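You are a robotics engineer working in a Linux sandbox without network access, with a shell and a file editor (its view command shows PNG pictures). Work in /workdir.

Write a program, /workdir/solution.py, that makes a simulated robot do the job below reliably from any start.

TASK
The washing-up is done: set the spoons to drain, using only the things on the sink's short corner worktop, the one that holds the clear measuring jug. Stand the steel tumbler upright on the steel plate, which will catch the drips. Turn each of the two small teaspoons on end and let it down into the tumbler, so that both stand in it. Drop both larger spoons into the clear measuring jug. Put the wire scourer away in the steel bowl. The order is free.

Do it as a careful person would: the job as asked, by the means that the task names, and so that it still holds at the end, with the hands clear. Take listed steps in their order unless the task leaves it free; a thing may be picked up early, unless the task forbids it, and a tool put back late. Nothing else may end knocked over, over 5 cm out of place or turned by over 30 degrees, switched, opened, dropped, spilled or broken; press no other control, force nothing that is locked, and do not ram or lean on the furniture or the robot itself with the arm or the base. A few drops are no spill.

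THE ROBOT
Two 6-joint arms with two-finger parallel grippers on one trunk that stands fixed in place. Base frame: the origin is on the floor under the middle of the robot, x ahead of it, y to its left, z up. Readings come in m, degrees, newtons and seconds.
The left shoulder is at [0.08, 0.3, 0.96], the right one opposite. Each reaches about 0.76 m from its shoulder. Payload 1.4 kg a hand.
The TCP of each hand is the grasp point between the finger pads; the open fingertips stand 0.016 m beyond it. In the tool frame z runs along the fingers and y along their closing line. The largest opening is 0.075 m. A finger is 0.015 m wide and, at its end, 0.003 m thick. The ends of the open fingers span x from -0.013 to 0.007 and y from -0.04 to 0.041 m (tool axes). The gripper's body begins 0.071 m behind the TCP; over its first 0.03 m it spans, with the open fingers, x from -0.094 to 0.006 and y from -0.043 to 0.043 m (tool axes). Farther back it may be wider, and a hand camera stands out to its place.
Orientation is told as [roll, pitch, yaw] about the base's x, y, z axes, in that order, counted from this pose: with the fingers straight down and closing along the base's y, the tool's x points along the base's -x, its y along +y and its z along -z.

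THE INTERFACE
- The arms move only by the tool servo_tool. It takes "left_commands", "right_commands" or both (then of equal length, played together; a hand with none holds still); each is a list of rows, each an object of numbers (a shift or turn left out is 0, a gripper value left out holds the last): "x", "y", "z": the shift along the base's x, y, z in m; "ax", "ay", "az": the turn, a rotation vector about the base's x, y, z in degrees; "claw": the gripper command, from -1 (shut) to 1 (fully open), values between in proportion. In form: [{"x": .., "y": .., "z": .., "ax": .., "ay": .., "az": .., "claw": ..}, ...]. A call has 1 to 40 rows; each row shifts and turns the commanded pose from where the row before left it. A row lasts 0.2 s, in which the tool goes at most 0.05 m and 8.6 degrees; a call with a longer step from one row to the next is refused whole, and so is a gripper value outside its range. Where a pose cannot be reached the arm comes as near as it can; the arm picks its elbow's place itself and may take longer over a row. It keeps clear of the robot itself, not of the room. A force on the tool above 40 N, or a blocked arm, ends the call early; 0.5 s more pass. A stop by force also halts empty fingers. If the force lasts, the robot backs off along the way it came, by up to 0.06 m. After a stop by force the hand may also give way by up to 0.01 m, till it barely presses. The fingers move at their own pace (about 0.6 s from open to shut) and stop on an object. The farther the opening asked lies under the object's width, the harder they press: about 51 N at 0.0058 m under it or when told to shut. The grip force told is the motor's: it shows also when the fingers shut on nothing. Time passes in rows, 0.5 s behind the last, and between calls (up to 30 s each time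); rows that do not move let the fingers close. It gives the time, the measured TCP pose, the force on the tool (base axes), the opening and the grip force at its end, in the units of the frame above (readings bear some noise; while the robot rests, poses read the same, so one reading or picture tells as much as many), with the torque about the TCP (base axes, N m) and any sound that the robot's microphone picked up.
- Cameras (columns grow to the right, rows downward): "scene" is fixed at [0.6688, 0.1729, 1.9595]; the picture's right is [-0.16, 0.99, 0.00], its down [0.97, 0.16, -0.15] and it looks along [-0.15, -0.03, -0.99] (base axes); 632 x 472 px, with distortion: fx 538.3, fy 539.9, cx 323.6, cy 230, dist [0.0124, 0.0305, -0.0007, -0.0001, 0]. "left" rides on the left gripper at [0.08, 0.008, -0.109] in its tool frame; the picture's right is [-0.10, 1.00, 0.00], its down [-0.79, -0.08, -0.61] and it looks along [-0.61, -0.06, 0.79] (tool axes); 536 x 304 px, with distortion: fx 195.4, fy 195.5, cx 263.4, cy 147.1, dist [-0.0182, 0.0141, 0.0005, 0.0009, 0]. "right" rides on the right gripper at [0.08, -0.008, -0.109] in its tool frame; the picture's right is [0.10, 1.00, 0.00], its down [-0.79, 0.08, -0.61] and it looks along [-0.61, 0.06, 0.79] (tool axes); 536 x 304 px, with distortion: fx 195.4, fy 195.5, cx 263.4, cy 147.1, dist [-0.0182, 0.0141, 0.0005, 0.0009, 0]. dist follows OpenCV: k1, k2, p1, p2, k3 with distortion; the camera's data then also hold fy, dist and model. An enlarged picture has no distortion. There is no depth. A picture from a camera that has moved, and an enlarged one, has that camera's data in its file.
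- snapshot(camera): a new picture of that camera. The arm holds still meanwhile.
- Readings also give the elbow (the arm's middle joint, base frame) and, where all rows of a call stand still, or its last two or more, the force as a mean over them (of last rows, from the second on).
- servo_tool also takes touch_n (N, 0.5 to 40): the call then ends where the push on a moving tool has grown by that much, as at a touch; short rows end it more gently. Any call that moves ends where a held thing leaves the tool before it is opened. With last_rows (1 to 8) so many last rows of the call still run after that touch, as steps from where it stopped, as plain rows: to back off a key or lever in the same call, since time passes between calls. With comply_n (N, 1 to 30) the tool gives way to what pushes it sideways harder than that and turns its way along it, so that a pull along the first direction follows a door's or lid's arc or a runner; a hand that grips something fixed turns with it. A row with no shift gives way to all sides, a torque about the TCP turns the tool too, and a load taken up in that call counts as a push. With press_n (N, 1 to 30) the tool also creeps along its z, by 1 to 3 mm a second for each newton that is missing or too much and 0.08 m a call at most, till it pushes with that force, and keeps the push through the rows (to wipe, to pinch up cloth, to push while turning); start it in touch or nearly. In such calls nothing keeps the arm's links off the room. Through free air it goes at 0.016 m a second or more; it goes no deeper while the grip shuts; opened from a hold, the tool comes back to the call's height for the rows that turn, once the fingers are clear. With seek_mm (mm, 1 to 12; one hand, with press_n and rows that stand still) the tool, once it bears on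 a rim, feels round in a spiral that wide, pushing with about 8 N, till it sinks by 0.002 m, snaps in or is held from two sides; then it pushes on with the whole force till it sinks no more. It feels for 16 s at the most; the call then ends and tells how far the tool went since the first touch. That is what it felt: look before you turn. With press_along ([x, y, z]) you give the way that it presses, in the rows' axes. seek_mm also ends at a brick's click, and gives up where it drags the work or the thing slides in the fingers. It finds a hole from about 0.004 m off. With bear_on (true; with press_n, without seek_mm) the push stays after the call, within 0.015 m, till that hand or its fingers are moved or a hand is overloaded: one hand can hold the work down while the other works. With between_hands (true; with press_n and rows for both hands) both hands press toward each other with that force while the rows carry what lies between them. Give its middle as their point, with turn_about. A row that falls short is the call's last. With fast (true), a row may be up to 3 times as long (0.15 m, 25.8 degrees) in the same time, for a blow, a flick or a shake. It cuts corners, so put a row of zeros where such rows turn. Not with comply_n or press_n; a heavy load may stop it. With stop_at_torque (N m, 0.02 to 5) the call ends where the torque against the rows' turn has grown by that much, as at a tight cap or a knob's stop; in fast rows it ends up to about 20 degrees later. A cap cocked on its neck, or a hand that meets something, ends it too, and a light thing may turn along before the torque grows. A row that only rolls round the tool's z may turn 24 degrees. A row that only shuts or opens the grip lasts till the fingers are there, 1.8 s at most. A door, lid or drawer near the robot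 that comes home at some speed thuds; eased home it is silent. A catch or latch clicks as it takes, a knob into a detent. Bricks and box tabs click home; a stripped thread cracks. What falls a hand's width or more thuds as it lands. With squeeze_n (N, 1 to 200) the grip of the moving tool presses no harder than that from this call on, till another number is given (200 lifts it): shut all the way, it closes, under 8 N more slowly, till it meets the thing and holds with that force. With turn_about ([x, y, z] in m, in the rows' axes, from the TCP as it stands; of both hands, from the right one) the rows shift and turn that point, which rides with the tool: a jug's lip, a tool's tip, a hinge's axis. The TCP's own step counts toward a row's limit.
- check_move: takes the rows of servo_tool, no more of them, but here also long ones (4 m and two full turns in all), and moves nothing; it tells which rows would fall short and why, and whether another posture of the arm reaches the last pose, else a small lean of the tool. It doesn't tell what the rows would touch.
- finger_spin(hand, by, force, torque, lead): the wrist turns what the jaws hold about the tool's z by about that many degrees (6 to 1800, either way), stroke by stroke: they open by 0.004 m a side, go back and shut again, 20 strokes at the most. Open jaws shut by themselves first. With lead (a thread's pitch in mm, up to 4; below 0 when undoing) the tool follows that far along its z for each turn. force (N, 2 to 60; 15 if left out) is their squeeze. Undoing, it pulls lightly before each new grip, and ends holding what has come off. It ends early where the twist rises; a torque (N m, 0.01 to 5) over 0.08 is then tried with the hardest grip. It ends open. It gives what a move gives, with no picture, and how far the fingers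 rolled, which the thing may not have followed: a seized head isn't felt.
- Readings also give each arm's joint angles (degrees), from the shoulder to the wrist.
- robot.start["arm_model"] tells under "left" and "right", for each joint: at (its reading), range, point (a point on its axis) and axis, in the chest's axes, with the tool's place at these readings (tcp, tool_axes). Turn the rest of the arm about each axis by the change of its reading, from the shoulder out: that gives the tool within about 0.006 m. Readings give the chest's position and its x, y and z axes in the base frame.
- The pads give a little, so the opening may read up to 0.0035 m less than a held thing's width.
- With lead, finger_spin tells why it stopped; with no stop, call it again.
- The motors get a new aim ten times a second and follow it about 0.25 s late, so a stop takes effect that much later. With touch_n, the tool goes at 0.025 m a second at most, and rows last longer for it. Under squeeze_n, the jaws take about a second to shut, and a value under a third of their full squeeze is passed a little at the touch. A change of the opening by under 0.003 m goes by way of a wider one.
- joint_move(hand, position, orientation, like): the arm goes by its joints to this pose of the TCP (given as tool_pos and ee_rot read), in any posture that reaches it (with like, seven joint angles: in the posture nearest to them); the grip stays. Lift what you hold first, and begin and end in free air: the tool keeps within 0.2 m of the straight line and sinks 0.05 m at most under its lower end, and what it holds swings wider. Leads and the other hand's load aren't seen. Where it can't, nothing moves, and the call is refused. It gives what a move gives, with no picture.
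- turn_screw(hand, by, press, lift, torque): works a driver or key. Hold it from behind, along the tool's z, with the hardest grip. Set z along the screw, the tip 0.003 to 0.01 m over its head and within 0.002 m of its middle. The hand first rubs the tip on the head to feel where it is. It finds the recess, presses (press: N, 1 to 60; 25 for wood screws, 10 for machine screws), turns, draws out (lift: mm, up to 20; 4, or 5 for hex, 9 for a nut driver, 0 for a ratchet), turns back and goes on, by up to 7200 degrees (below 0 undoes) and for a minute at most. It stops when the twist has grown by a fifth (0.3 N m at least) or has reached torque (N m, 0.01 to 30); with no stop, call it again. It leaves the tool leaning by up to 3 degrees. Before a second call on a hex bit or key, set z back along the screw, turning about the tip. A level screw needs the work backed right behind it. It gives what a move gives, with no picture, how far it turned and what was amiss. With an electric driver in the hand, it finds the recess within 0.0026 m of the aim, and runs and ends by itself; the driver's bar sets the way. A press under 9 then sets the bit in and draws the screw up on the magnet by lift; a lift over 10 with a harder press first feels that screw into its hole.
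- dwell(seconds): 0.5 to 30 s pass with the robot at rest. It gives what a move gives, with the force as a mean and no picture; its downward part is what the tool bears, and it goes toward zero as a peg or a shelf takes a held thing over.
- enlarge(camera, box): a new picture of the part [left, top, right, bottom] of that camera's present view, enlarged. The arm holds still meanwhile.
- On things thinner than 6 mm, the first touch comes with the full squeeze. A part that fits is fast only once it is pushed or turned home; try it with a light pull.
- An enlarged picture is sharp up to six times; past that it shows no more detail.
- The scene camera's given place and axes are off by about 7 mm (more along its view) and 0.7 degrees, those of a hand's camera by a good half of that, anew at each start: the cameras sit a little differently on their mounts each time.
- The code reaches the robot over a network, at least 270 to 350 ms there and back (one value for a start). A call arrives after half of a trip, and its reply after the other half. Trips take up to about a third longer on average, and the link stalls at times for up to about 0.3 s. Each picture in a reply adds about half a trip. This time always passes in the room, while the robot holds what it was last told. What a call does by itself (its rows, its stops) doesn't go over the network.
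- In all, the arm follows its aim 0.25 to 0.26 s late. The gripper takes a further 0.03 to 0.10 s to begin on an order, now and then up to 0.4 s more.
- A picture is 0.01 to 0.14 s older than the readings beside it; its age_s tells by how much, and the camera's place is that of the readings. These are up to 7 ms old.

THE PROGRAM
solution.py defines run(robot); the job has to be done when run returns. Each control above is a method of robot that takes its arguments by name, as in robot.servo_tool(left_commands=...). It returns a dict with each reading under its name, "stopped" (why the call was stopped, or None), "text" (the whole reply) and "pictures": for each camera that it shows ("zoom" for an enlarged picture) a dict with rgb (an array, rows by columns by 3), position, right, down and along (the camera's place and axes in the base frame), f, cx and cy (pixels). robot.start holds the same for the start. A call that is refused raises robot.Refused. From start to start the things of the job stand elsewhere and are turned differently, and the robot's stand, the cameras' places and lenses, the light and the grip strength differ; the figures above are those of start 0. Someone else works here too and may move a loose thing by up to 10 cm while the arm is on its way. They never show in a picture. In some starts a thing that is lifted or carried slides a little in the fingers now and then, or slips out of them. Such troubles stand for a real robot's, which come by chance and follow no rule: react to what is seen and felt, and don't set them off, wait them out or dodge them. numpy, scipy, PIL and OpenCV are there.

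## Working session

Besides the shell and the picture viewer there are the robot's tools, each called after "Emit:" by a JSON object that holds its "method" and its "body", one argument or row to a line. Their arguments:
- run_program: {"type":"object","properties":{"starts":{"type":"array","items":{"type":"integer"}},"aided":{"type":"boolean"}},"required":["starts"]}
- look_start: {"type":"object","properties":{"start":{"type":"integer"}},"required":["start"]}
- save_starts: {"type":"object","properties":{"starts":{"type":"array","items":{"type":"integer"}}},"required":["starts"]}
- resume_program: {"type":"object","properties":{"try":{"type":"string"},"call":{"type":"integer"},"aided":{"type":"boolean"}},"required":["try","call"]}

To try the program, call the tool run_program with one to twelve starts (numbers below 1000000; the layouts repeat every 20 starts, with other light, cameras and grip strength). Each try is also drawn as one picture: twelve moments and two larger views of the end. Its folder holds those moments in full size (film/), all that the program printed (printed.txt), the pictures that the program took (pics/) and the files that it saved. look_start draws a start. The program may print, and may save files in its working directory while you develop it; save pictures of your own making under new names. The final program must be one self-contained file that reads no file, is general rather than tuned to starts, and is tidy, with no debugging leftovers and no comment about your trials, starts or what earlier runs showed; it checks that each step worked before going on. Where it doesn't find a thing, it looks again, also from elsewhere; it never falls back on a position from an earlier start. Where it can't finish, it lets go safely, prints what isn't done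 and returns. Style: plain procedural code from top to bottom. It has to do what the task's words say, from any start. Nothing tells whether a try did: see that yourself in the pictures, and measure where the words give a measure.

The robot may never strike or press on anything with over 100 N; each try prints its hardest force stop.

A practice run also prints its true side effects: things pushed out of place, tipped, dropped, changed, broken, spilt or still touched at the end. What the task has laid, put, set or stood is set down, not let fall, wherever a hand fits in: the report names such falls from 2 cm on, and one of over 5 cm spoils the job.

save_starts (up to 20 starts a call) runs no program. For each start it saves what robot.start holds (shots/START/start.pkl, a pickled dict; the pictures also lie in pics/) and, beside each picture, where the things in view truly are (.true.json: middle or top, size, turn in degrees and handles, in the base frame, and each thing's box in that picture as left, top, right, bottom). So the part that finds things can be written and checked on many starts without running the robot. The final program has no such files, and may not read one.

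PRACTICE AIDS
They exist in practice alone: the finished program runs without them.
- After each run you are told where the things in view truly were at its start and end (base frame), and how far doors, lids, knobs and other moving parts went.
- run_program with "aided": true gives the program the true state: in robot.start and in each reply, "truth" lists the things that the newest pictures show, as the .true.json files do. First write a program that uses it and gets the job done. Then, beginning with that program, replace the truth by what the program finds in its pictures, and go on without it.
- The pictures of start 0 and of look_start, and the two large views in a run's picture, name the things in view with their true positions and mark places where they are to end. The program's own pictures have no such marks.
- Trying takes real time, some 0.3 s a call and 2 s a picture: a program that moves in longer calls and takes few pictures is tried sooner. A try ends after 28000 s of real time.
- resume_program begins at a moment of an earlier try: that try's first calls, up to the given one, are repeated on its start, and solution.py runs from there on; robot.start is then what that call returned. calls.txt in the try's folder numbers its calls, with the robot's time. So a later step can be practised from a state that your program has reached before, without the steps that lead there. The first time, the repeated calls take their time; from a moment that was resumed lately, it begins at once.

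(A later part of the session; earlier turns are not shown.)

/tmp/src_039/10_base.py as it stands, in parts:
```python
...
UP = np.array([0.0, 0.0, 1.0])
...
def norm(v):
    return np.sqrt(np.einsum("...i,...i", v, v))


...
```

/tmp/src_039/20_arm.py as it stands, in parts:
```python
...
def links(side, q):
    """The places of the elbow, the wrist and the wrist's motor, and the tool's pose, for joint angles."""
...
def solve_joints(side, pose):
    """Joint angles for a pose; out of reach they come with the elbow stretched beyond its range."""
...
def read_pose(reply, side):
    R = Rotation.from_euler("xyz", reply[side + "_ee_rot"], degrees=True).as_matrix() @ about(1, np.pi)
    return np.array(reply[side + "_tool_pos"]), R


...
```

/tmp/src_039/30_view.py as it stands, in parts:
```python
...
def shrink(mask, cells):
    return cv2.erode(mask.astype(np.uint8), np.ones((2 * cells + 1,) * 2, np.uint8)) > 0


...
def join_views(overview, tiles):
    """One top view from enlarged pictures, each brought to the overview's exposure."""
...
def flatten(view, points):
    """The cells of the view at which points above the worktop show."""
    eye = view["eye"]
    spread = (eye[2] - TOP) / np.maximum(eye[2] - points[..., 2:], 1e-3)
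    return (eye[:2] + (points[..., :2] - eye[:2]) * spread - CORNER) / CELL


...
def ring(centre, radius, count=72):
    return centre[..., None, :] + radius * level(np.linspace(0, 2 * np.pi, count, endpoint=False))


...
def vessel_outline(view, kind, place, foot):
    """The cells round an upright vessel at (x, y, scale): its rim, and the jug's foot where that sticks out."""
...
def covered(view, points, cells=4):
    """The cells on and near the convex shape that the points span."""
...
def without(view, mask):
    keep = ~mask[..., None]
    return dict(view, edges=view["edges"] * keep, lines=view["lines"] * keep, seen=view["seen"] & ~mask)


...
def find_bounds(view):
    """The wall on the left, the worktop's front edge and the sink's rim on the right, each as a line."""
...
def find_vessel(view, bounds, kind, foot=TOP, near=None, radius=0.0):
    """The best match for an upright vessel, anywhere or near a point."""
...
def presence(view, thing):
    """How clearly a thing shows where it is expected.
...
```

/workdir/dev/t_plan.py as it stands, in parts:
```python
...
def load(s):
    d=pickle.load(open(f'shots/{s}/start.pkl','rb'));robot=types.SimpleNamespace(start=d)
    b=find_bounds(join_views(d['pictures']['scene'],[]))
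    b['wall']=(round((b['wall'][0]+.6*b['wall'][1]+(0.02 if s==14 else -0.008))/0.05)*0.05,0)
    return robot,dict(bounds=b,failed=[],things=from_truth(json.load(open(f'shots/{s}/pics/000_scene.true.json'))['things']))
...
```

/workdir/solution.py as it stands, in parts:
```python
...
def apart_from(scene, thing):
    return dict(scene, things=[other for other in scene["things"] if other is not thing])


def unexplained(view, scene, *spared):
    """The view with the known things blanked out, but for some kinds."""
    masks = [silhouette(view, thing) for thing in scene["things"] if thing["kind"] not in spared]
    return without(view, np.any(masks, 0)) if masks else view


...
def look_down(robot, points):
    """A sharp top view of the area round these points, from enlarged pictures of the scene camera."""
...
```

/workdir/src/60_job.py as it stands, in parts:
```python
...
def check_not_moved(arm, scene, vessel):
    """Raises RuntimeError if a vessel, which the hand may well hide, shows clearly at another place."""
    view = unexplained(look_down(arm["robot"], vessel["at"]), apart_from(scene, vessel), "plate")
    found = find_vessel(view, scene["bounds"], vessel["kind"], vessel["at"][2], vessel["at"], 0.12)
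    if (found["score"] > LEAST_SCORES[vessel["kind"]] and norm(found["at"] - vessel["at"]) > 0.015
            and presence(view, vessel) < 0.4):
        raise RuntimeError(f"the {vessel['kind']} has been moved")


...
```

View /workdir/view/ends.png

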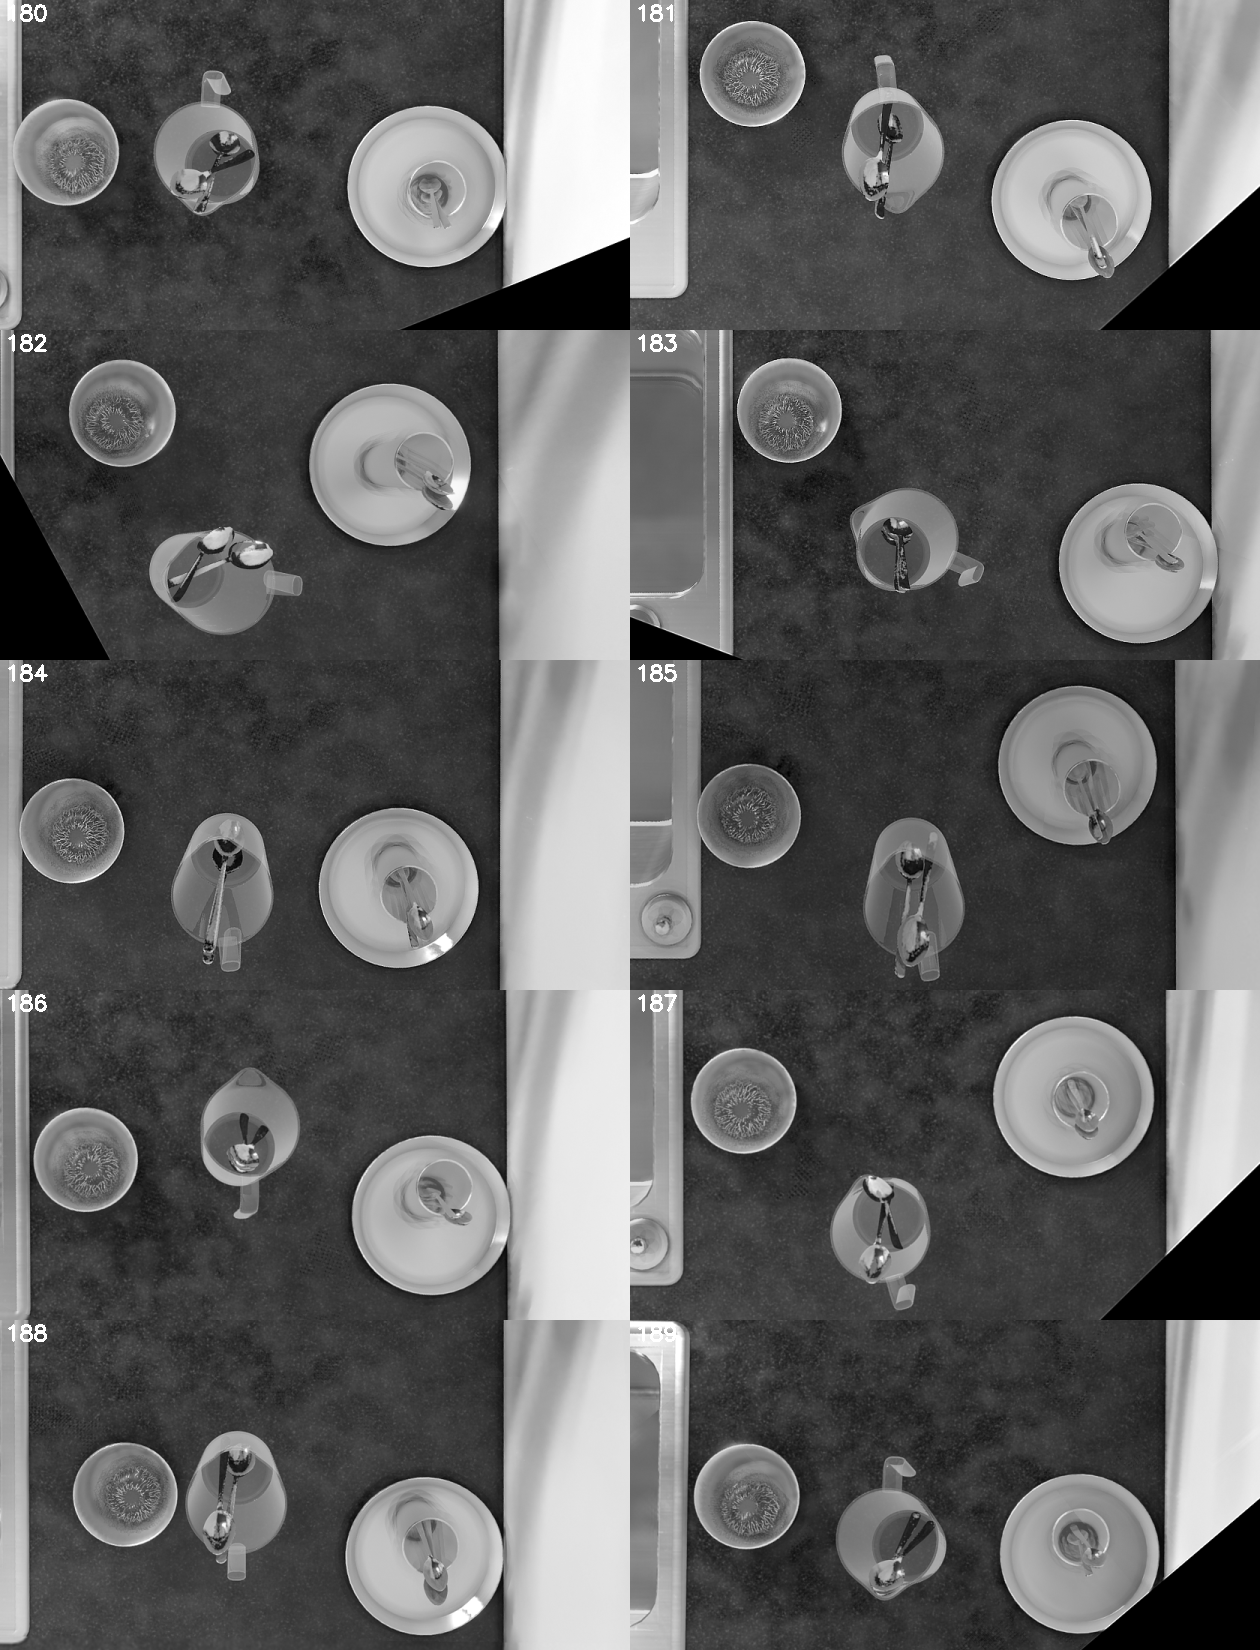

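```bash
cd /workdir; cat dev/ends.py; for r in 184 188; do echo == $r; awk '{print $1":"substr($4,1,3)}' runs/039_start$r/calls.txt | tr '\n' ' ' | sed 's/[0-9]*:ser //g'; echo; ls runs/039_start$r/pics | grep png | tr '\n' ' ' | sed 's/.png//g'; echo; done; cat runs/039_start188/pics/005_zoom.json
```

```text
import sys,glob,json,re
for f in sorted(glob.glob('/workdir/src/*.py')): exec(open(f).read())
def pic(f):
    j=json.load(open(f[:-4]+'.json'));j={k:(np.array(v) if isinstance(v,list) else v) for k,v in j.items()};j['rgb']=cv2.imread(f)[...,::-1];return j
out=[]
for d in sys.argv[1:]:
    fs=sorted(glob.glob(d+'/pics/*.png'),key=lambda f:int(re.search(r'(\d+)_[a-z]+.png',f).group(1)))
    i=max(k for k,f in enumerate(fs) if f.endswith('scene.png'))
    v=join_views(pic(fs[i]),[pic(f) for f in fs[i+1:] if 'zoom' in f])
    l=np.exp(v['light'][330:770,80:920])-10;im=np.uint8(np.clip((l/255)**0.8*270,0,255))
    im=cv2.resize(im,None,fx=0.75,fy=0.75,interpolation=cv2.INTER_AREA);cv2.putText(im,d[-3:],(5,20),0,0.7,255,2);out.append(im)
out+=[out[0]*0]*(len(out)%2)
cv2.imwrite('/workdir/view/ends.png',np.vstack([np.hstack(out[k:k+2]) for k in range(0,len(out),2)]))
== 184
3:sna 4:enl 5:enl 6:enl 7:enl 8:enl 9:enl 11:enl 13:sna 15:sna 17:sna 19:sna 21:sna 23:sna 25:sna 26:enl 27:enl 28:enl 29:enl 30:enl 31:enl 33:sna 34:enl 36:sna 37:enl 39:sna 40:enl 43:sna 44:sna 45:enl 47:sna 48:enl 50:sna 51:enl 53:sna 54:enl 61:sna 62:enl 66:sna 67:enl 72:sna 73:enl 74:enl 75:enl 76:enl 77:enl 78:enl 81:sna 83:sna 85:sna 87:sna 93:sna 94:enl 103:sna 104:enl 115:sna 116:enl 117:enl 118:enl 119:enl 120:enl 121:enl 124:sna 126:sna 128:sna 130:sna 135:sna 136:enl 145:sna 146:enl 151:sna 152:enl 153:enl 154:enl 155:enl 156:enl 157:enl 160:sna 162:sna 164:sna 166:sna 172:sna 173:enl 184:sna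 185:enl 190:sna 191:enl 192:enl 193:enl 194:enl 195:enl 196:enl 198:enl 200:sna 202:sna 204:sna 206:sna 208:sna 209:enl 210:enl 211:enl 212:enl 213:enl 214:enl 217:sna 219:sna 221:sna 223:sna 229:sna 230:enl 236:sna 237:enl 242:sna 243:enl 244:enl 245:enl 246:enl 247:enl 248:enl 251:sna 253:sna 255:sna 257:sna 262:sna 263:enl 275:sna 276:enl 281:sna 282:enl 283:enl 284:enl 285:enl 286:enl 287:enl 290:sna 292:sna 295:sna 297:sna 303:sna 304:enl 317:sna 318:enl 323:sna 324:enl 325:enl 326:enl 327:enl 328:enl 329:enl 
000_left 000_right 000_scene 004_scene 005_zoom 006_zoom 007_zoom 008_zoom 009_zoom 010_zoom 013_zoom 016_left 019_left 022_left 025_left 028_left 030_left 033_scene 034_zoom 035_zoom 036_zoom 037_zoom 038_zoom 039_zoom 042_scene 043_zoom 045_scene 046_zoom 048_scene 049_zoom 052_left 053_scene 054_zoom 056_scene 057_zoom 059_scene 060_zoom 062_scene 063_zoom 072_scene 073_zoom 077_scene 078_zoom 084_scene 085_zoom 086_zoom 087_zoom 088_zoom 089_zoom 090_zoom 094_left 096_left 098_left 100_left 108_scene 109_zoom 119_scene 120_zoom 133_scene 134_zoom 135_zoom 136_zoom 137_zoom 138_zoom 139_zoom 143_left 145_left 147_left 149_left 155_scene 156_zoom 165_scene 166_zoom 171_scene 172_zoom 173_zoom 174_zoom 175_zoom 176_zoom 177_zoom 181_left 183_left 185_left 187_left 194_scene 195_zoom 206_scene 207_zoom 212_scene 213_zoom 214_zoom 215_zoom 216_zoom 217_zoom 218_zoom 221_zoom 223_right 225_right 227_right 230_right 232_scene 233_zoom 234_zoom 235_zoom 236_zoom 237_zoom 238_zoom 241_right 244_right 246_right 248_right 254_scene 255_zoom 261_scene 262_zoom 267_scene 268_zoom 269_zoom 270_zoom 271_zoom 272_zoom 273_zoom 276_left 278_left 281_left 283_left 288_scene 289_zoom 301_scene 302_zoom 307_scene 308_zoom 309_zoom 310_zoom 311_zoom 312_zoom 313_zoom 317_left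 319_left 322_left 324_left 330_scene 331_zoom 344_scene 345_zoom 350_scene 351_zoom 352_zoom 353_zoom 354_zoom 355_zoom 356_zoom 
== 188
3:sna 4:enl 5:enl 6:enl 7:enl 9:enl 11:sna 13:sna 15:sna 17:sna 19:sna 21:sna 23:sna 24:enl 25:enl 26:enl 27:enl 29:sna 30:enl 32:sna 33:enl 35:sna 36:enl 39:sna 40:sna 41:enl 43:sna 44:enl 47:sna 48:enl 50:sna 51:enl 56:sna 57:enl 61:sna 62:enl 67:sna 68:enl 69:enl 70:enl 71:enl 74:sna 76:sna 78:sna 80:sna 87:sna 88:enl 97:sna 98:enl 108:sna 109:enl 110:enl 111:enl 112:enl 115:sna 117:sna 119:sna 121:sna 127:sna 128:enl 137:sna 138:enl 143:sna 144:enl 145:enl 146:enl 147:enl 150:sna 152:sna 154:sna 156:sna 162:sna 163:enl 174:sna 175:enl 185:sna 186:enl 187:enl 188:enl 189:enl 192:sna 194:sna 196:sna 198:sna 204:sna 205:enl 216:sna 217:enl 222:sna 223:enl 224:enl 225:enl 226:enl 228:enl 230:sna 232:sna 234:sna 236:sna 238:sna 239:enl 240:enl 241:enl 242:enl 245:sna 247:sna 249:sna 251:sna 259:sna 260:enl 265:sna 266:enl 271:sna 272:enl 273:enl 274:enl 275:enl 278:sna 280:sna 282:sna 284:sna 291:sna 292:enl 303:sna 304:enl 309:sna 310:enl 311:enl 312:enl 313:enl 316:sna 318:sna 320:sna 322:sna 335:sna 336:enl 337:enl 338:enl 339:enl 342:sna 344:sna 346:sna 348:sna 354:sna 355:enl 369:sna 370:enl 375:sna 376:enl 377:enl 378:enl 379:enl 
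000_left 000_right 000_scene 004_scene 005_zoom 006_zoom 007_zoom 008_zoom 011_zoom 013_left 017_left 020_left 023_left 026_left 028_left 031_scene 032_zoom 033_zoom 034_zoom 035_zoom 038_scene 039_zoom 041_scene 042_zoom 044_scene 045_zoom 048_left 049_scene 050_zoom 052_scene 053_zoom 056_scene 057_zoom 059_scene 060_zoom 067_scene 068_zoom 072_scene 073_zoom 079_scene 080_zoom 081_zoom 082_zoom 083_zoom 087_left 089_left 091_left 094_left 102_scene 103_zoom 113_scene 114_zoom 126_scene 127_zoom 128_zoom 129_zoom 130_zoom 134_left 136_left 138_left 140_left 147_scene 148_zoom 157_scene 158_zoom 163_scene 164_zoom 165_zoom 166_zoom 167_zoom 171_left 173_left 175_left 177_left 184_scene 185_zoom 196_scene 197_zoom 208_scene 209_zoom 210_zoom 211_zoom 212_zoom 216_left 218_left 220_left 222_left 229_scene 230_zoom 241_scene 242_zoom 247_scene 248_zoom 249_zoom 250_zoom 251_zoom 253_zoom 256_right 258_right 260_right 262_right 264_scene 265_zoom 266_zoom 267_zoom 268_zoom 271_right 273_right 275_right 277_right 286_scene 287_zoom 292_scene 293_zoom 298_scene 299_zoom 300_zoom 301_zoom 302_zoom 305_left 307_left 309_left 311_left 319_scene 320_zoom 331_scene 332_zoom 337_scene 338_zoom 339_zoom 340_zoom 341_zoom 344_left 346_left 348_left 350_left 364_scene 365_zoom 366_zoom 367_zoom 368_zoom 371_left 373_left 375_left 377_left 384_scene 385_zoom 399_scene 400_zoom 405_scene 406_zoom 407_zoom 408_zoom 409_zoom 
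{"position": [0.352, 0.16, 1.9664], "right": [-0.0124, -0.9999, 0.0], "down": [-0.9835, 0.0121, -0.1803], "along": [0.1803, -0.0022, -0.9836], "f": 1561.0, "cx": 680.1, "cy": 430.2, "age_s": 0.037}
```

```bash
cd /workdir; export OMP_NUM_THREADS=1 OPENBLAS_NUM_THREADS=1; cat > /tmp/m188.py <<'E'
import sys,glob,json,re
for f in sorted(glob.glob('/workdir/src/*.py')): exec(open(f).read())
def pic(f):
    j=json.load(open(f[:-4]+'.json'));j={k:(np.array(v) if isinstance(v,list) else v) for k,v in j.items()};j['rgb']=cv2.imread(f)[...,::-1];return j
def view(run,n):
    d=f'/workdir/runs/{run}/pics/';import os
    t=[];k=n+1
    while os.path.exists(d+'%03d_zoom.png'%k): t.append(pic(d+'%03d_zoom.png'%k));k+=1
    return join_views(pic(d+'%03d_scene.png'%n),t)
rows=[]
for run,at,sets in (('039_start188',(0.76,0.38),[(79,102,113,126),(163,184,196,208)]),('039_start184',(0.756,0.361),[(84,108,119,133)])):
  for s0,a,b,s1 in sets:
    v0=view(run,s0);bounds=find_bounds(v0)
    t=find_vessel(v0,bounds,'tumbler',0.824,np.r_[at,0.824],0.05)
    ims=[]
    for n in (s0,a,b,s1):
        v=view(run,n)
        f=find_vessel(v,bounds,'tumbler',0.824,t['at'],0.12)
        print(run,n,'old',t['at'].round(3),'found',f['at'].round(3),round(f['score'],2),'scale',round(f['scale'],3),'presence',round(presence(v,t),2))
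        im=cv2.cvtColor(np.clip(np.exp(v['light']),0,255).astype(np.uint8),cv2.COLOR_GRAY2BGR)
        c=flatten(v,t['at']+0.09*UP).astype(int)
        im=cv2.resize(im[c[0]-130:c[0]+70,c[1]-100:c[1]+100],None,fx=2,fy=2)
        for th,col in ((t,(0,255,0)),(f,(0,0,255))):
            for p in vessel_outline(v,'tumbler',np.r_[th['at'][:2],th['scale']],0.824)[::4]:
                q=(p-(c-[130,100]))*2;cv2.circle(im,(int(q[1]),int(q[0])),1,col,-1)
        ims.append(cv2.resize(im,(400,400)))
    rows.append(np.hstack(ims))
cv2.imwrite('/workdir/view/m188.png',np.vstack(rows))
E
python3 /tmp/m188.py
```

```text
039_start188 79 old [0.747 0.384 0.824] found [0.747 0.384 0.824] 0.79 scale 0.979 presence 0.84
039_start188 102 old [0.747 0.384 0.824] found [0.71  0.366 0.824] 0.35 scale 1.042 presence 0.75
039_start188 113 old [0.747 0.384 0.824] found [0.642 0.404 0.824] 0.55 scale 0.958 presence 0.08
039_start188 126 old [0.747 0.384 0.824] found [0.747 0.384 0.824] 0.79 scale 0.979 presence 0.84
039_start188 163 old [0.746 0.384 0.824] found [0.746 0.384 0.824] 0.72 scale 0.976 presence 0.86
039_start188 184 old [0.746 0.384 0.824] found [0.746 0.385 0.824] 0.39 scale 1.018 presence 0.71
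039_start188 196 old [0.746 0.384 0.824] found [0.639 0.406 0.824] 0.55 scale 0.964 presence 0.08
039_start188 208 old [0.746 0.384 0.824] found [0.746 0.384 0.824] 0.72 scale 0.976 presence 0.86
039_start184 84 old [0.753 0.358 0.824] found [0.753 0.358 0.824] 0.76 scale 0.991 presence 0.87
039_start184 108 old [0.753 0.358 0.824] found [0.753 0.356 0.824] 0.45 scale 0.964 presence 0.6
039_start184 119 old [0.753 0.358 0.824] found [0.645 0.379 0.824] 0.49 scale 0.979 presence 0.32
039_start184 133 old [0.753 0.358 0.824] found [0.753 0.358 0.824] 0.76 scale 0.988 presence 0.87
```

View /workdir/view/m188.png

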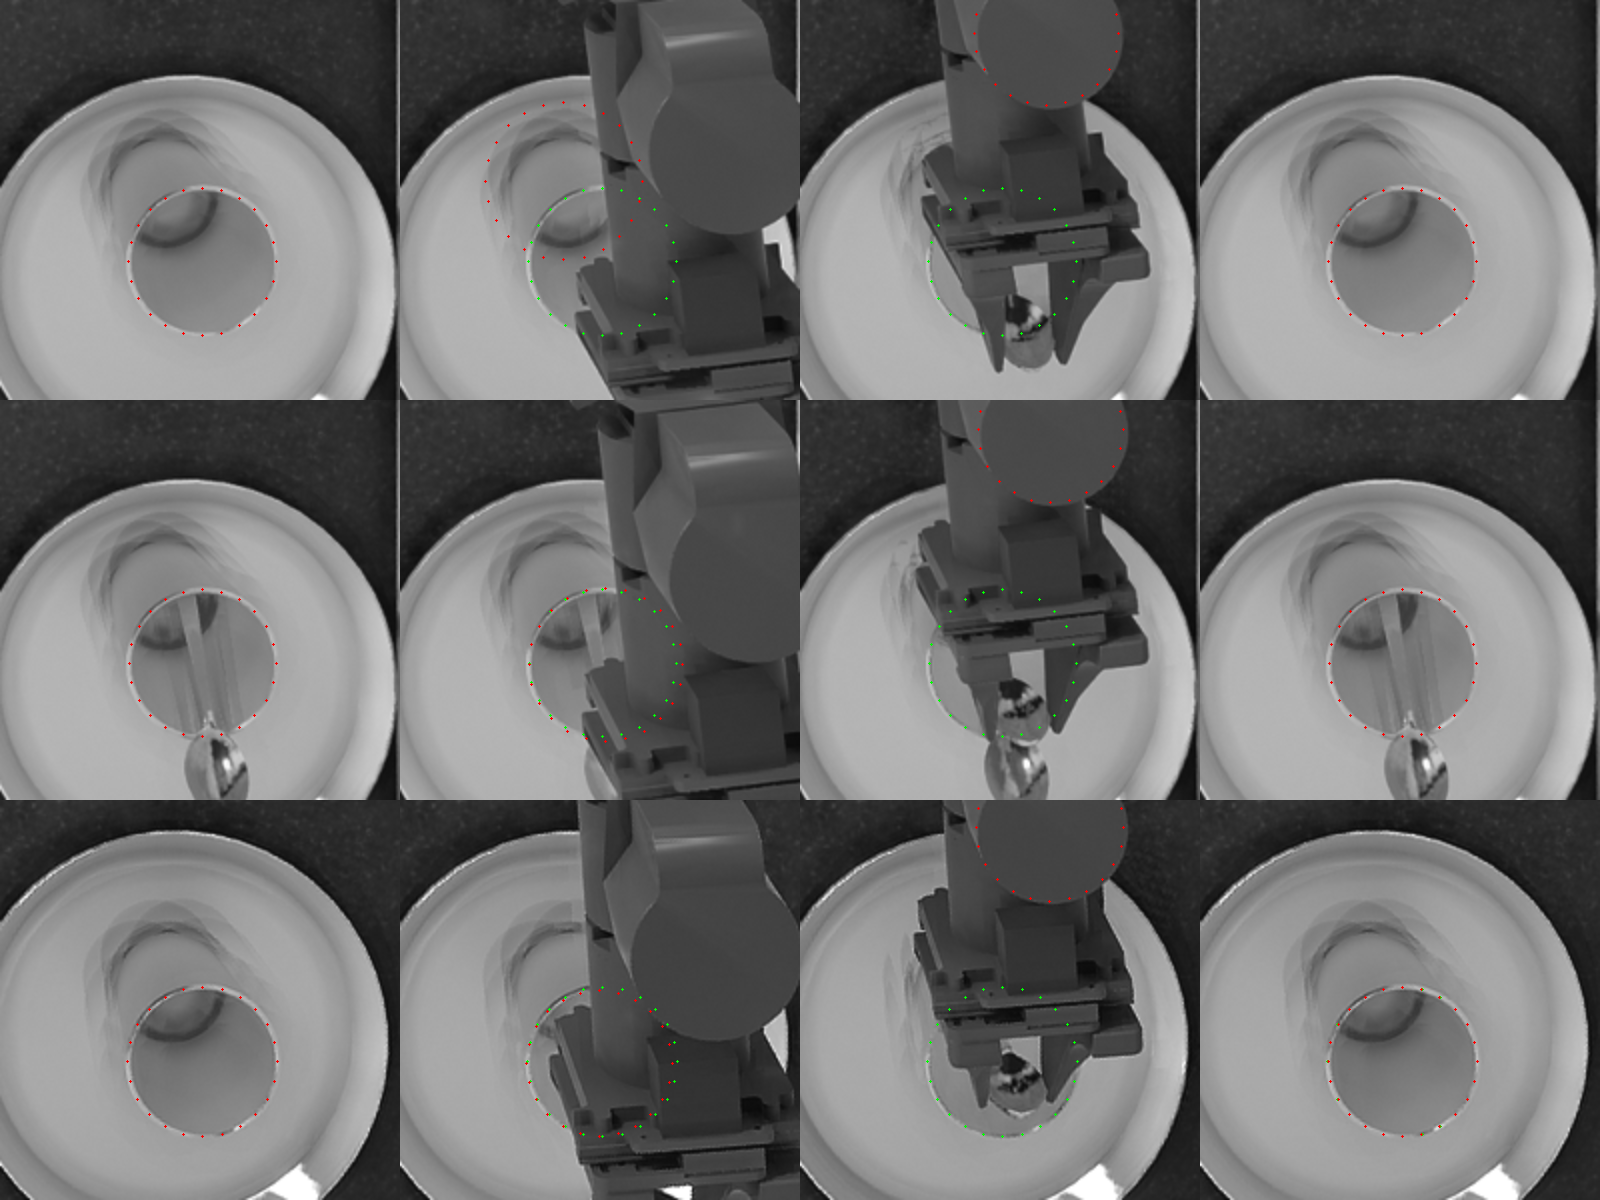

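```bash
cd /workdir; export OMP_NUM_THREADS=1 OPENBLAS_NUM_THREADS=1; ls -d runs/03[3-8]*/log.pkl | tr '\n' ' '; cat > /tmp/mw.py <<'E'
import sys,glob,pickle
for f in sorted(glob.glob('/workdir/src/*.py')): exec(open(f).read())
ims=[]
for run in sys.argv[1:]:
    L=pickle.load(open(run+'/log.pkl','rb'))
    for n in range(1,len(L)-3):
        if L[n][0]=='snapshot' and L[n][1].get('camera')=='scene' and L[n+1][0]=='enlarge' and L[n+2][0]=='servo_tool':
            kw=L[n+2][1];side='left' if 'left_commands' in kw else 'right'
            if 'claw' not in kw[side+'_commands'][0] or kw[side+'_commands'][0]['claw']<=-1 or L[n][2][side+'_gripper_width']>0.03: continue
            v=join_views(L[n][2]['pictures']['scene'],[L[n+1][2]['pictures']['zoom']])
            q=solve_joints(side,read_pose(L[n][2],side));parts,(p,R)=links(side,q)
            im=cv2.cvtColor(np.clip(np.exp(v['light'])*1.3,0,255).astype(np.uint8),cv2.COLOR_GRAY2BGR)
            m=covered(v,ring(parts[2],0.04));im[m&~shrink(m,1)]=(0,0,255)
            c=flatten(v,p).astype(int)
            ims.append(cv2.resize(im[max(c[0]-220,0):c[0]+60,c[1]-140:c[1]+140],(260,260)))
ims=ims[:30];ims+=[ims[0]*0]*(-len(ims)%6)
cv2.imwrite('/workdir/view/mw.png',np.vstack([np.hstack(ims[k:k+6]) for k in range(0,len(ims),6)]))
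E
python3 /tmp/mw.py $(ls -d runs/038* | head -7)
```

```text
runs/033_start110/log.pkl runs/033_start111/log.pkl runs/033_start118/log.pkl runs/033_start137/log.pkl runs/033_start149/log.pkl runs/033_start162/log.pkl runs/033_start167/log.pkl runs/033_start168/log.pkl runs/033_start169/log.pkl runs/033_start179/log.pkl runs/038_start110/log.pkl runs/038_start118/log.pkl runs/038_start122/log.pkl runs/038_start137/log.pkl runs/038_start138/log.pkl runs/038_start157/log.pkl runs/038_start163/log.pkl runs/038_start166/log.pkl Traceback (most recent call last):
  File "/tmp/mw.py", line 9, in <module>
    if 'claw' not in kw[side+'_commands'][0] or kw[side+'_commands'][0]['claw']<=-1 or L[n][2][side+'_gripper_width']>0.03: continue
                                                                                       ~~~~~~~^^^^^^^^^^^^^^^^^^^^^^^
KeyError: 'left_gripper_width'
```

View /workdir/view/mw.png

```text
The path /workdir/view/mw.png does not exist. Please provide a valid path.
```

```bash
cd /workdir; export OMP_NUM_THREADS=1 OPENBLAS_NUM_THREADS=1; sed -i "s/L\[n\]\[2\]\[side+'_gripper_width'\]>0.03/L[n-1][2].get(side+'_gripper_width',1)>0.03/; s/read_pose(L\[n\]\[2\],side)/read_pose(L[n-1][2],side)/" /tmp/mw.py; python3 /tmp/mw.py $(ls -d runs/038* | head -7)
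```

```text
(no output)
```

View /workdir/view/mw.png

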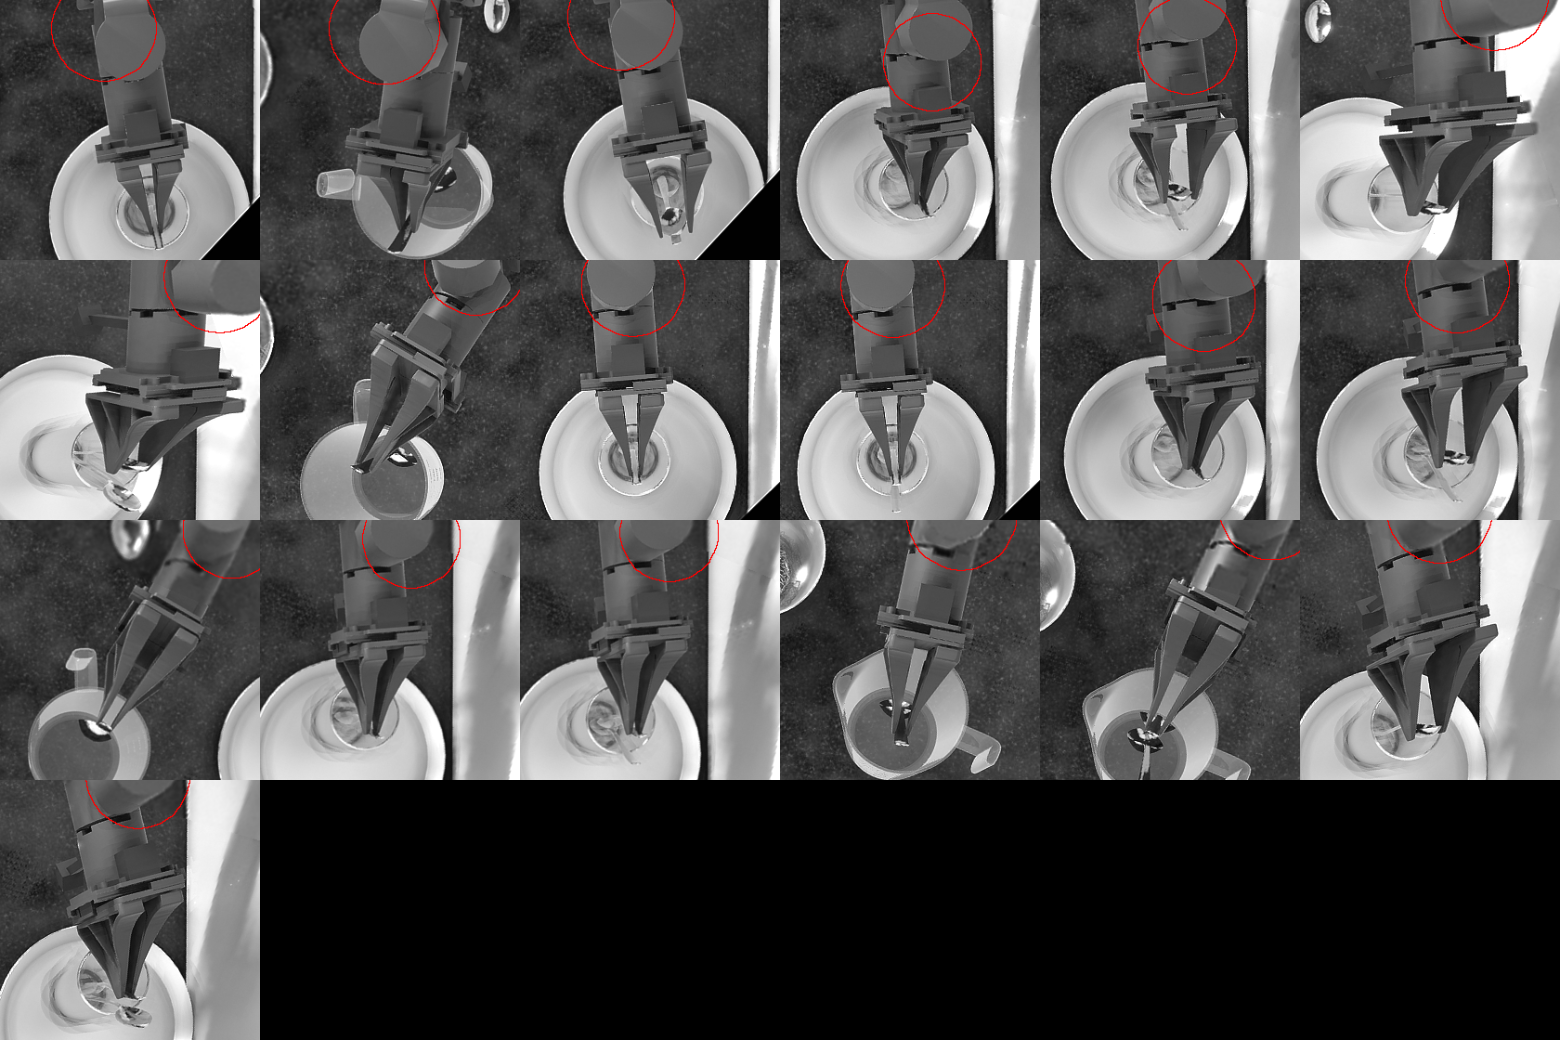

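```bash
cd /workdir; export OMP_NUM_THREADS=1 OPENBLAS_NUM_THREADS=1; ls runs/*/log.pkl | wc -l; cat > /tmp/mw2.py <<'E'
import sys,glob,pickle
for f in sorted(glob.glob('/workdir/src/*.py')): exec(open(f).read())
for run in sys.argv[1:]:
    L=pickle.load(open(run+'/log.pkl','rb'));survey_view=None;bounds=None
    for n in range(1,len(L)-3):
        if not (L[n][0]=='snapshot' and L[n][1].get('camera')=='scene'): continue
        k=n+1
        while k<len(L) and L[k][0]=='enlarge' and L[k][1]['camera']=='scene': k+=1
        tiles=[L[j][2]['pictures']['zoom'] for j in range(n+1,k)]
        if len(tiles)>1: survey_view=(L[n][2]['pictures']['scene'],tiles);continue
        if k>=len(L) or L[k][0]!='servo_tool': continue
        kw=L[k][1];side='left' if 'left_commands' in kw else 'right'
        if side=='right' or 'claw' not in kw[side+'_commands'][0] or kw[side+'_commands'][0]['claw']<=-1 or L[n-1][2].get(side+'_gripper_width',1)>0.033: continue
        q=solve_joints(side,read_pose(L[n-1][2],side));parts,(p,R)=links(side,q)
        if p[1]<0.28: continue
        v0=join_views(*survey_view);bounds=bounds or find_bounds(v0)
        t=find_vessel(v0,bounds,'tumbler',0.824,p,0.07)
        if t['score']<0.4: continue
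        v=join_views(L[n][2]['pictures']['scene'],tiles)
        m=covered(v,ring(parts[2],0.05));out=[]
        for w in (v,without(v,m),dict(without(v,m),seen=v['seen'])):
            f=find_vessel(w,bounds,'tumbler',0.824,t['at'],0.12);out.append('%.2f@%.3f'%(f['score'],norm(f['at']-t['at'])))
        print(run[-12:],n,out,'presence %.2f'%presence(v,t),flush=True)
E
R=($(ls runs/*/log.pkl | xargs -n1 dirname | tail -36)); (python3 /tmp/mw2.py ${R[@]:0:18} > /tmp/o1 2>&1 &  python3 /tmp/mw2.py ${R[@]:18} > /tmp/o2 2>&1; wait); cat /tmp/o1 /tmp/o2
```

```text
117
021_start148 106 ['0.33@0.062', '0.33@0.062', '0.33@0.062'] presence 0.31
021_start148 149 ['0.34@0.031', '0.34@0.031', '0.34@0.031'] presence 0.47
021_start149 105 ['0.57@0.001', '0.57@0.001', '0.57@0.001'] presence 0.48
021_start149 482 ['0.38@0.002', '0.38@0.002', '0.38@0.002'] presence 0.59
s/024_start1 339 ['0.39@0.085', '0.27@0.113', '0.27@0.113'] presence 0.17
s/024_start1 379 ['0.37@0.053', '0.30@0.053', '0.30@0.053'] presence 0.01
/024_start11 162 ['0.35@0.031', '0.35@0.031', '0.35@0.031'] presence 0.47
/024_start11 201 ['0.38@0.036', '0.38@0.036', '0.38@0.036'] presence 0.38
s/024_start5 292 ['0.39@0.102', '0.27@0.049', '0.27@0.049'] presence 0.51
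s/024_start5 331 ['0.42@0.115', '0.47@0.064', '0.37@0.045'] presence 0.23
s/024_start7 310 ['0.29@0.104', '0.31@0.073', '0.29@0.104'] presence 0.16
s/024_start7 348 ['0.35@0.001', '0.35@0.001', '0.35@0.001'] presence 0.29
026_start169 153 ['0.33@0.026', '0.33@0.026', '0.33@0.026'] presence 0.52
026_start169 194 ['0.37@0.002', '0.37@0.002', '0.37@0.002'] presence 0.11
033_start110 114 ['0.58@0.001', '0.58@0.001', '0.58@0.001'] presence 0.83
033_start110 156 ['0.36@0.003', '0.36@0.003', '0.36@0.003'] presence 0.26
033_start111 110 ['0.37@0.024', '0.44@0.083', '0.37@0.024'] presence 0.33
033_start111 153 ['0.32@0.046', '0.32@0.046', '0.32@0.046'] presence 0.73
033_start118 168 ['0.43@0.001', '0.43@0.001', '0.43@0.001'] presence 0.29
033_start118 256 ['0.43@0.002', '0.43@0.002', '0.43@0.002'] presence 0.62
033_start137 535 ['0.55@0.000', '0.55@0.000', '0.55@0.000'] presence 0.73
033_start137 763 ['0.63@0.010', '0.63@0.010', '0.63@0.010'] presence 0.13
033_start149 111 ['0.42@0.001', '0.42@0.001', '0.42@0.001'] presence 0.65
033_start149 393 ['0.36@0.003', '0.36@0.003', '0.36@0.003'] presence 0.50
033_start162 221 ['0.40@0.001', '0.40@0.001', '0.40@0.001'] presence 0.71
033_start162 260 ['0.36@0.036', '0.36@0.036', '0.36@0.036'] presence 0.68
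033_start167 220 ['0.43@0.111', '0.30@0.054', '0.30@0.054'] presence 0.33
033_start167 256 ['0.35@0.045', '0.35@0.045', '0.35@0.045'] presence 0.30
033_start168 98 ['0.49@0.002', '0.49@0.002', '0.49@0.002'] presence 0.71
033_start168 148 ['0.32@0.092', '0.32@0.092', '0.32@0.092'] presence 0.66
033_start169 118 ['0.32@0.028', '0.32@0.028', '0.32@0.028'] presence 0.51
033_start169 162 ['0.39@0.003', '0.39@0.003', '0.39@0.003'] presence 0.19
033_start179 115 ['0.29@0.104', '0.29@0.104', '0.29@0.104'] presence 0.62
033_start179 159 ['0.38@0.003', '0.38@0.003', '0.38@0.003'] presence 0.68
038_start110 166 ['0.53@0.001', '0.53@0.001', '0.53@0.001'] presence 0.45
038_start110 359 ['0.43@0.001', '0.43@0.001', '0.43@0.001'] presence 0.48
038_start118 187 ['0.43@0.001', '0.43@0.001', '0.43@0.001'] presence 0.23
038_start118 226 ['0.43@0.001', '0.43@0.001', '0.43@0.001'] presence 0.43
038_start122 240 ['0.49@0.002', '0.49@0.002', '0.49@0.002'] presence 0.84
038_start122 282 ['0.38@0.063', '0.38@0.063', '0.38@0.063'] presence 0.35
038_start137 264 ['0.57@0.000', '0.57@0.000', '0.57@0.000'] presence 0.72
038_start137 338 ['0.48@0.000', '0.48@0.000', '0.48@0.000'] presence 0.47
038_start138 159 ['0.40@0.003', '0.40@0.003', '0.40@0.003'] presence 0.38
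038_start138 247 ['0.32@0.026', '0.32@0.026', '0.32@0.026'] presence 0.71
038_start157 241 ['0.57@0.001', '0.57@0.001', '0.57@0.001'] presence 0.62
038_start157 308 ['0.41@0.007', '0.41@0.007', '0.41@0.007'] presence 0.08
038_start163 267 ['0.38@0.043', '0.38@0.043', '0.38@0.043'] presence 0.72
038_start163 376 ['0.38@0.040', '0.38@0.040', '0.38@0.040'] presence 0.67
038_start166 104 ['0.30@0.013', '0.30@0.013', '0.30@0.013'] presence 0.29
038_start166 142 ['0.38@0.001', '0.38@0.001', '0.38@0.001'] presence 0.54
```

```bash
cd /workdir; python3 - <<'E'
p='src/60_job.py'
s=open(p).read()
old='''    view = unexplained(look_down(arm["robot"], vessel["at"]), apart_from(scene, vessel), "plate")
'''
new=old+'''    motor = covered(view, ring(links(arm["side"], arm["joints"])[0][2], 0.05))
    view = dict(view, lines=view["lines"] * ~motor[..., None])  # the wrist's motor has the tumbler's outline
'''
assert old in s
open(p,'w').write(s.replace(old,new))
E
awk 'length>122' src/*.py; python3 dev/build.py; python3 -m py_compile solution.py && echo ok; cp solution.py /tmp/final_040.py; cp solution.py final_040.bak; rm -rf /tmp/src_040; cp -r src /tmp/src_040; diff /tmp/final_039.py solution.py
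```

```text
ok
1377a1378,1379
>     motor = covered(view, ring(links(arm["side"], arm["joints"])[0][2], 0.05))
>     view = dict(view, lines=view["lines"] * ~motor[..., None])  # the wrist's motor has the tumbler's outline
```

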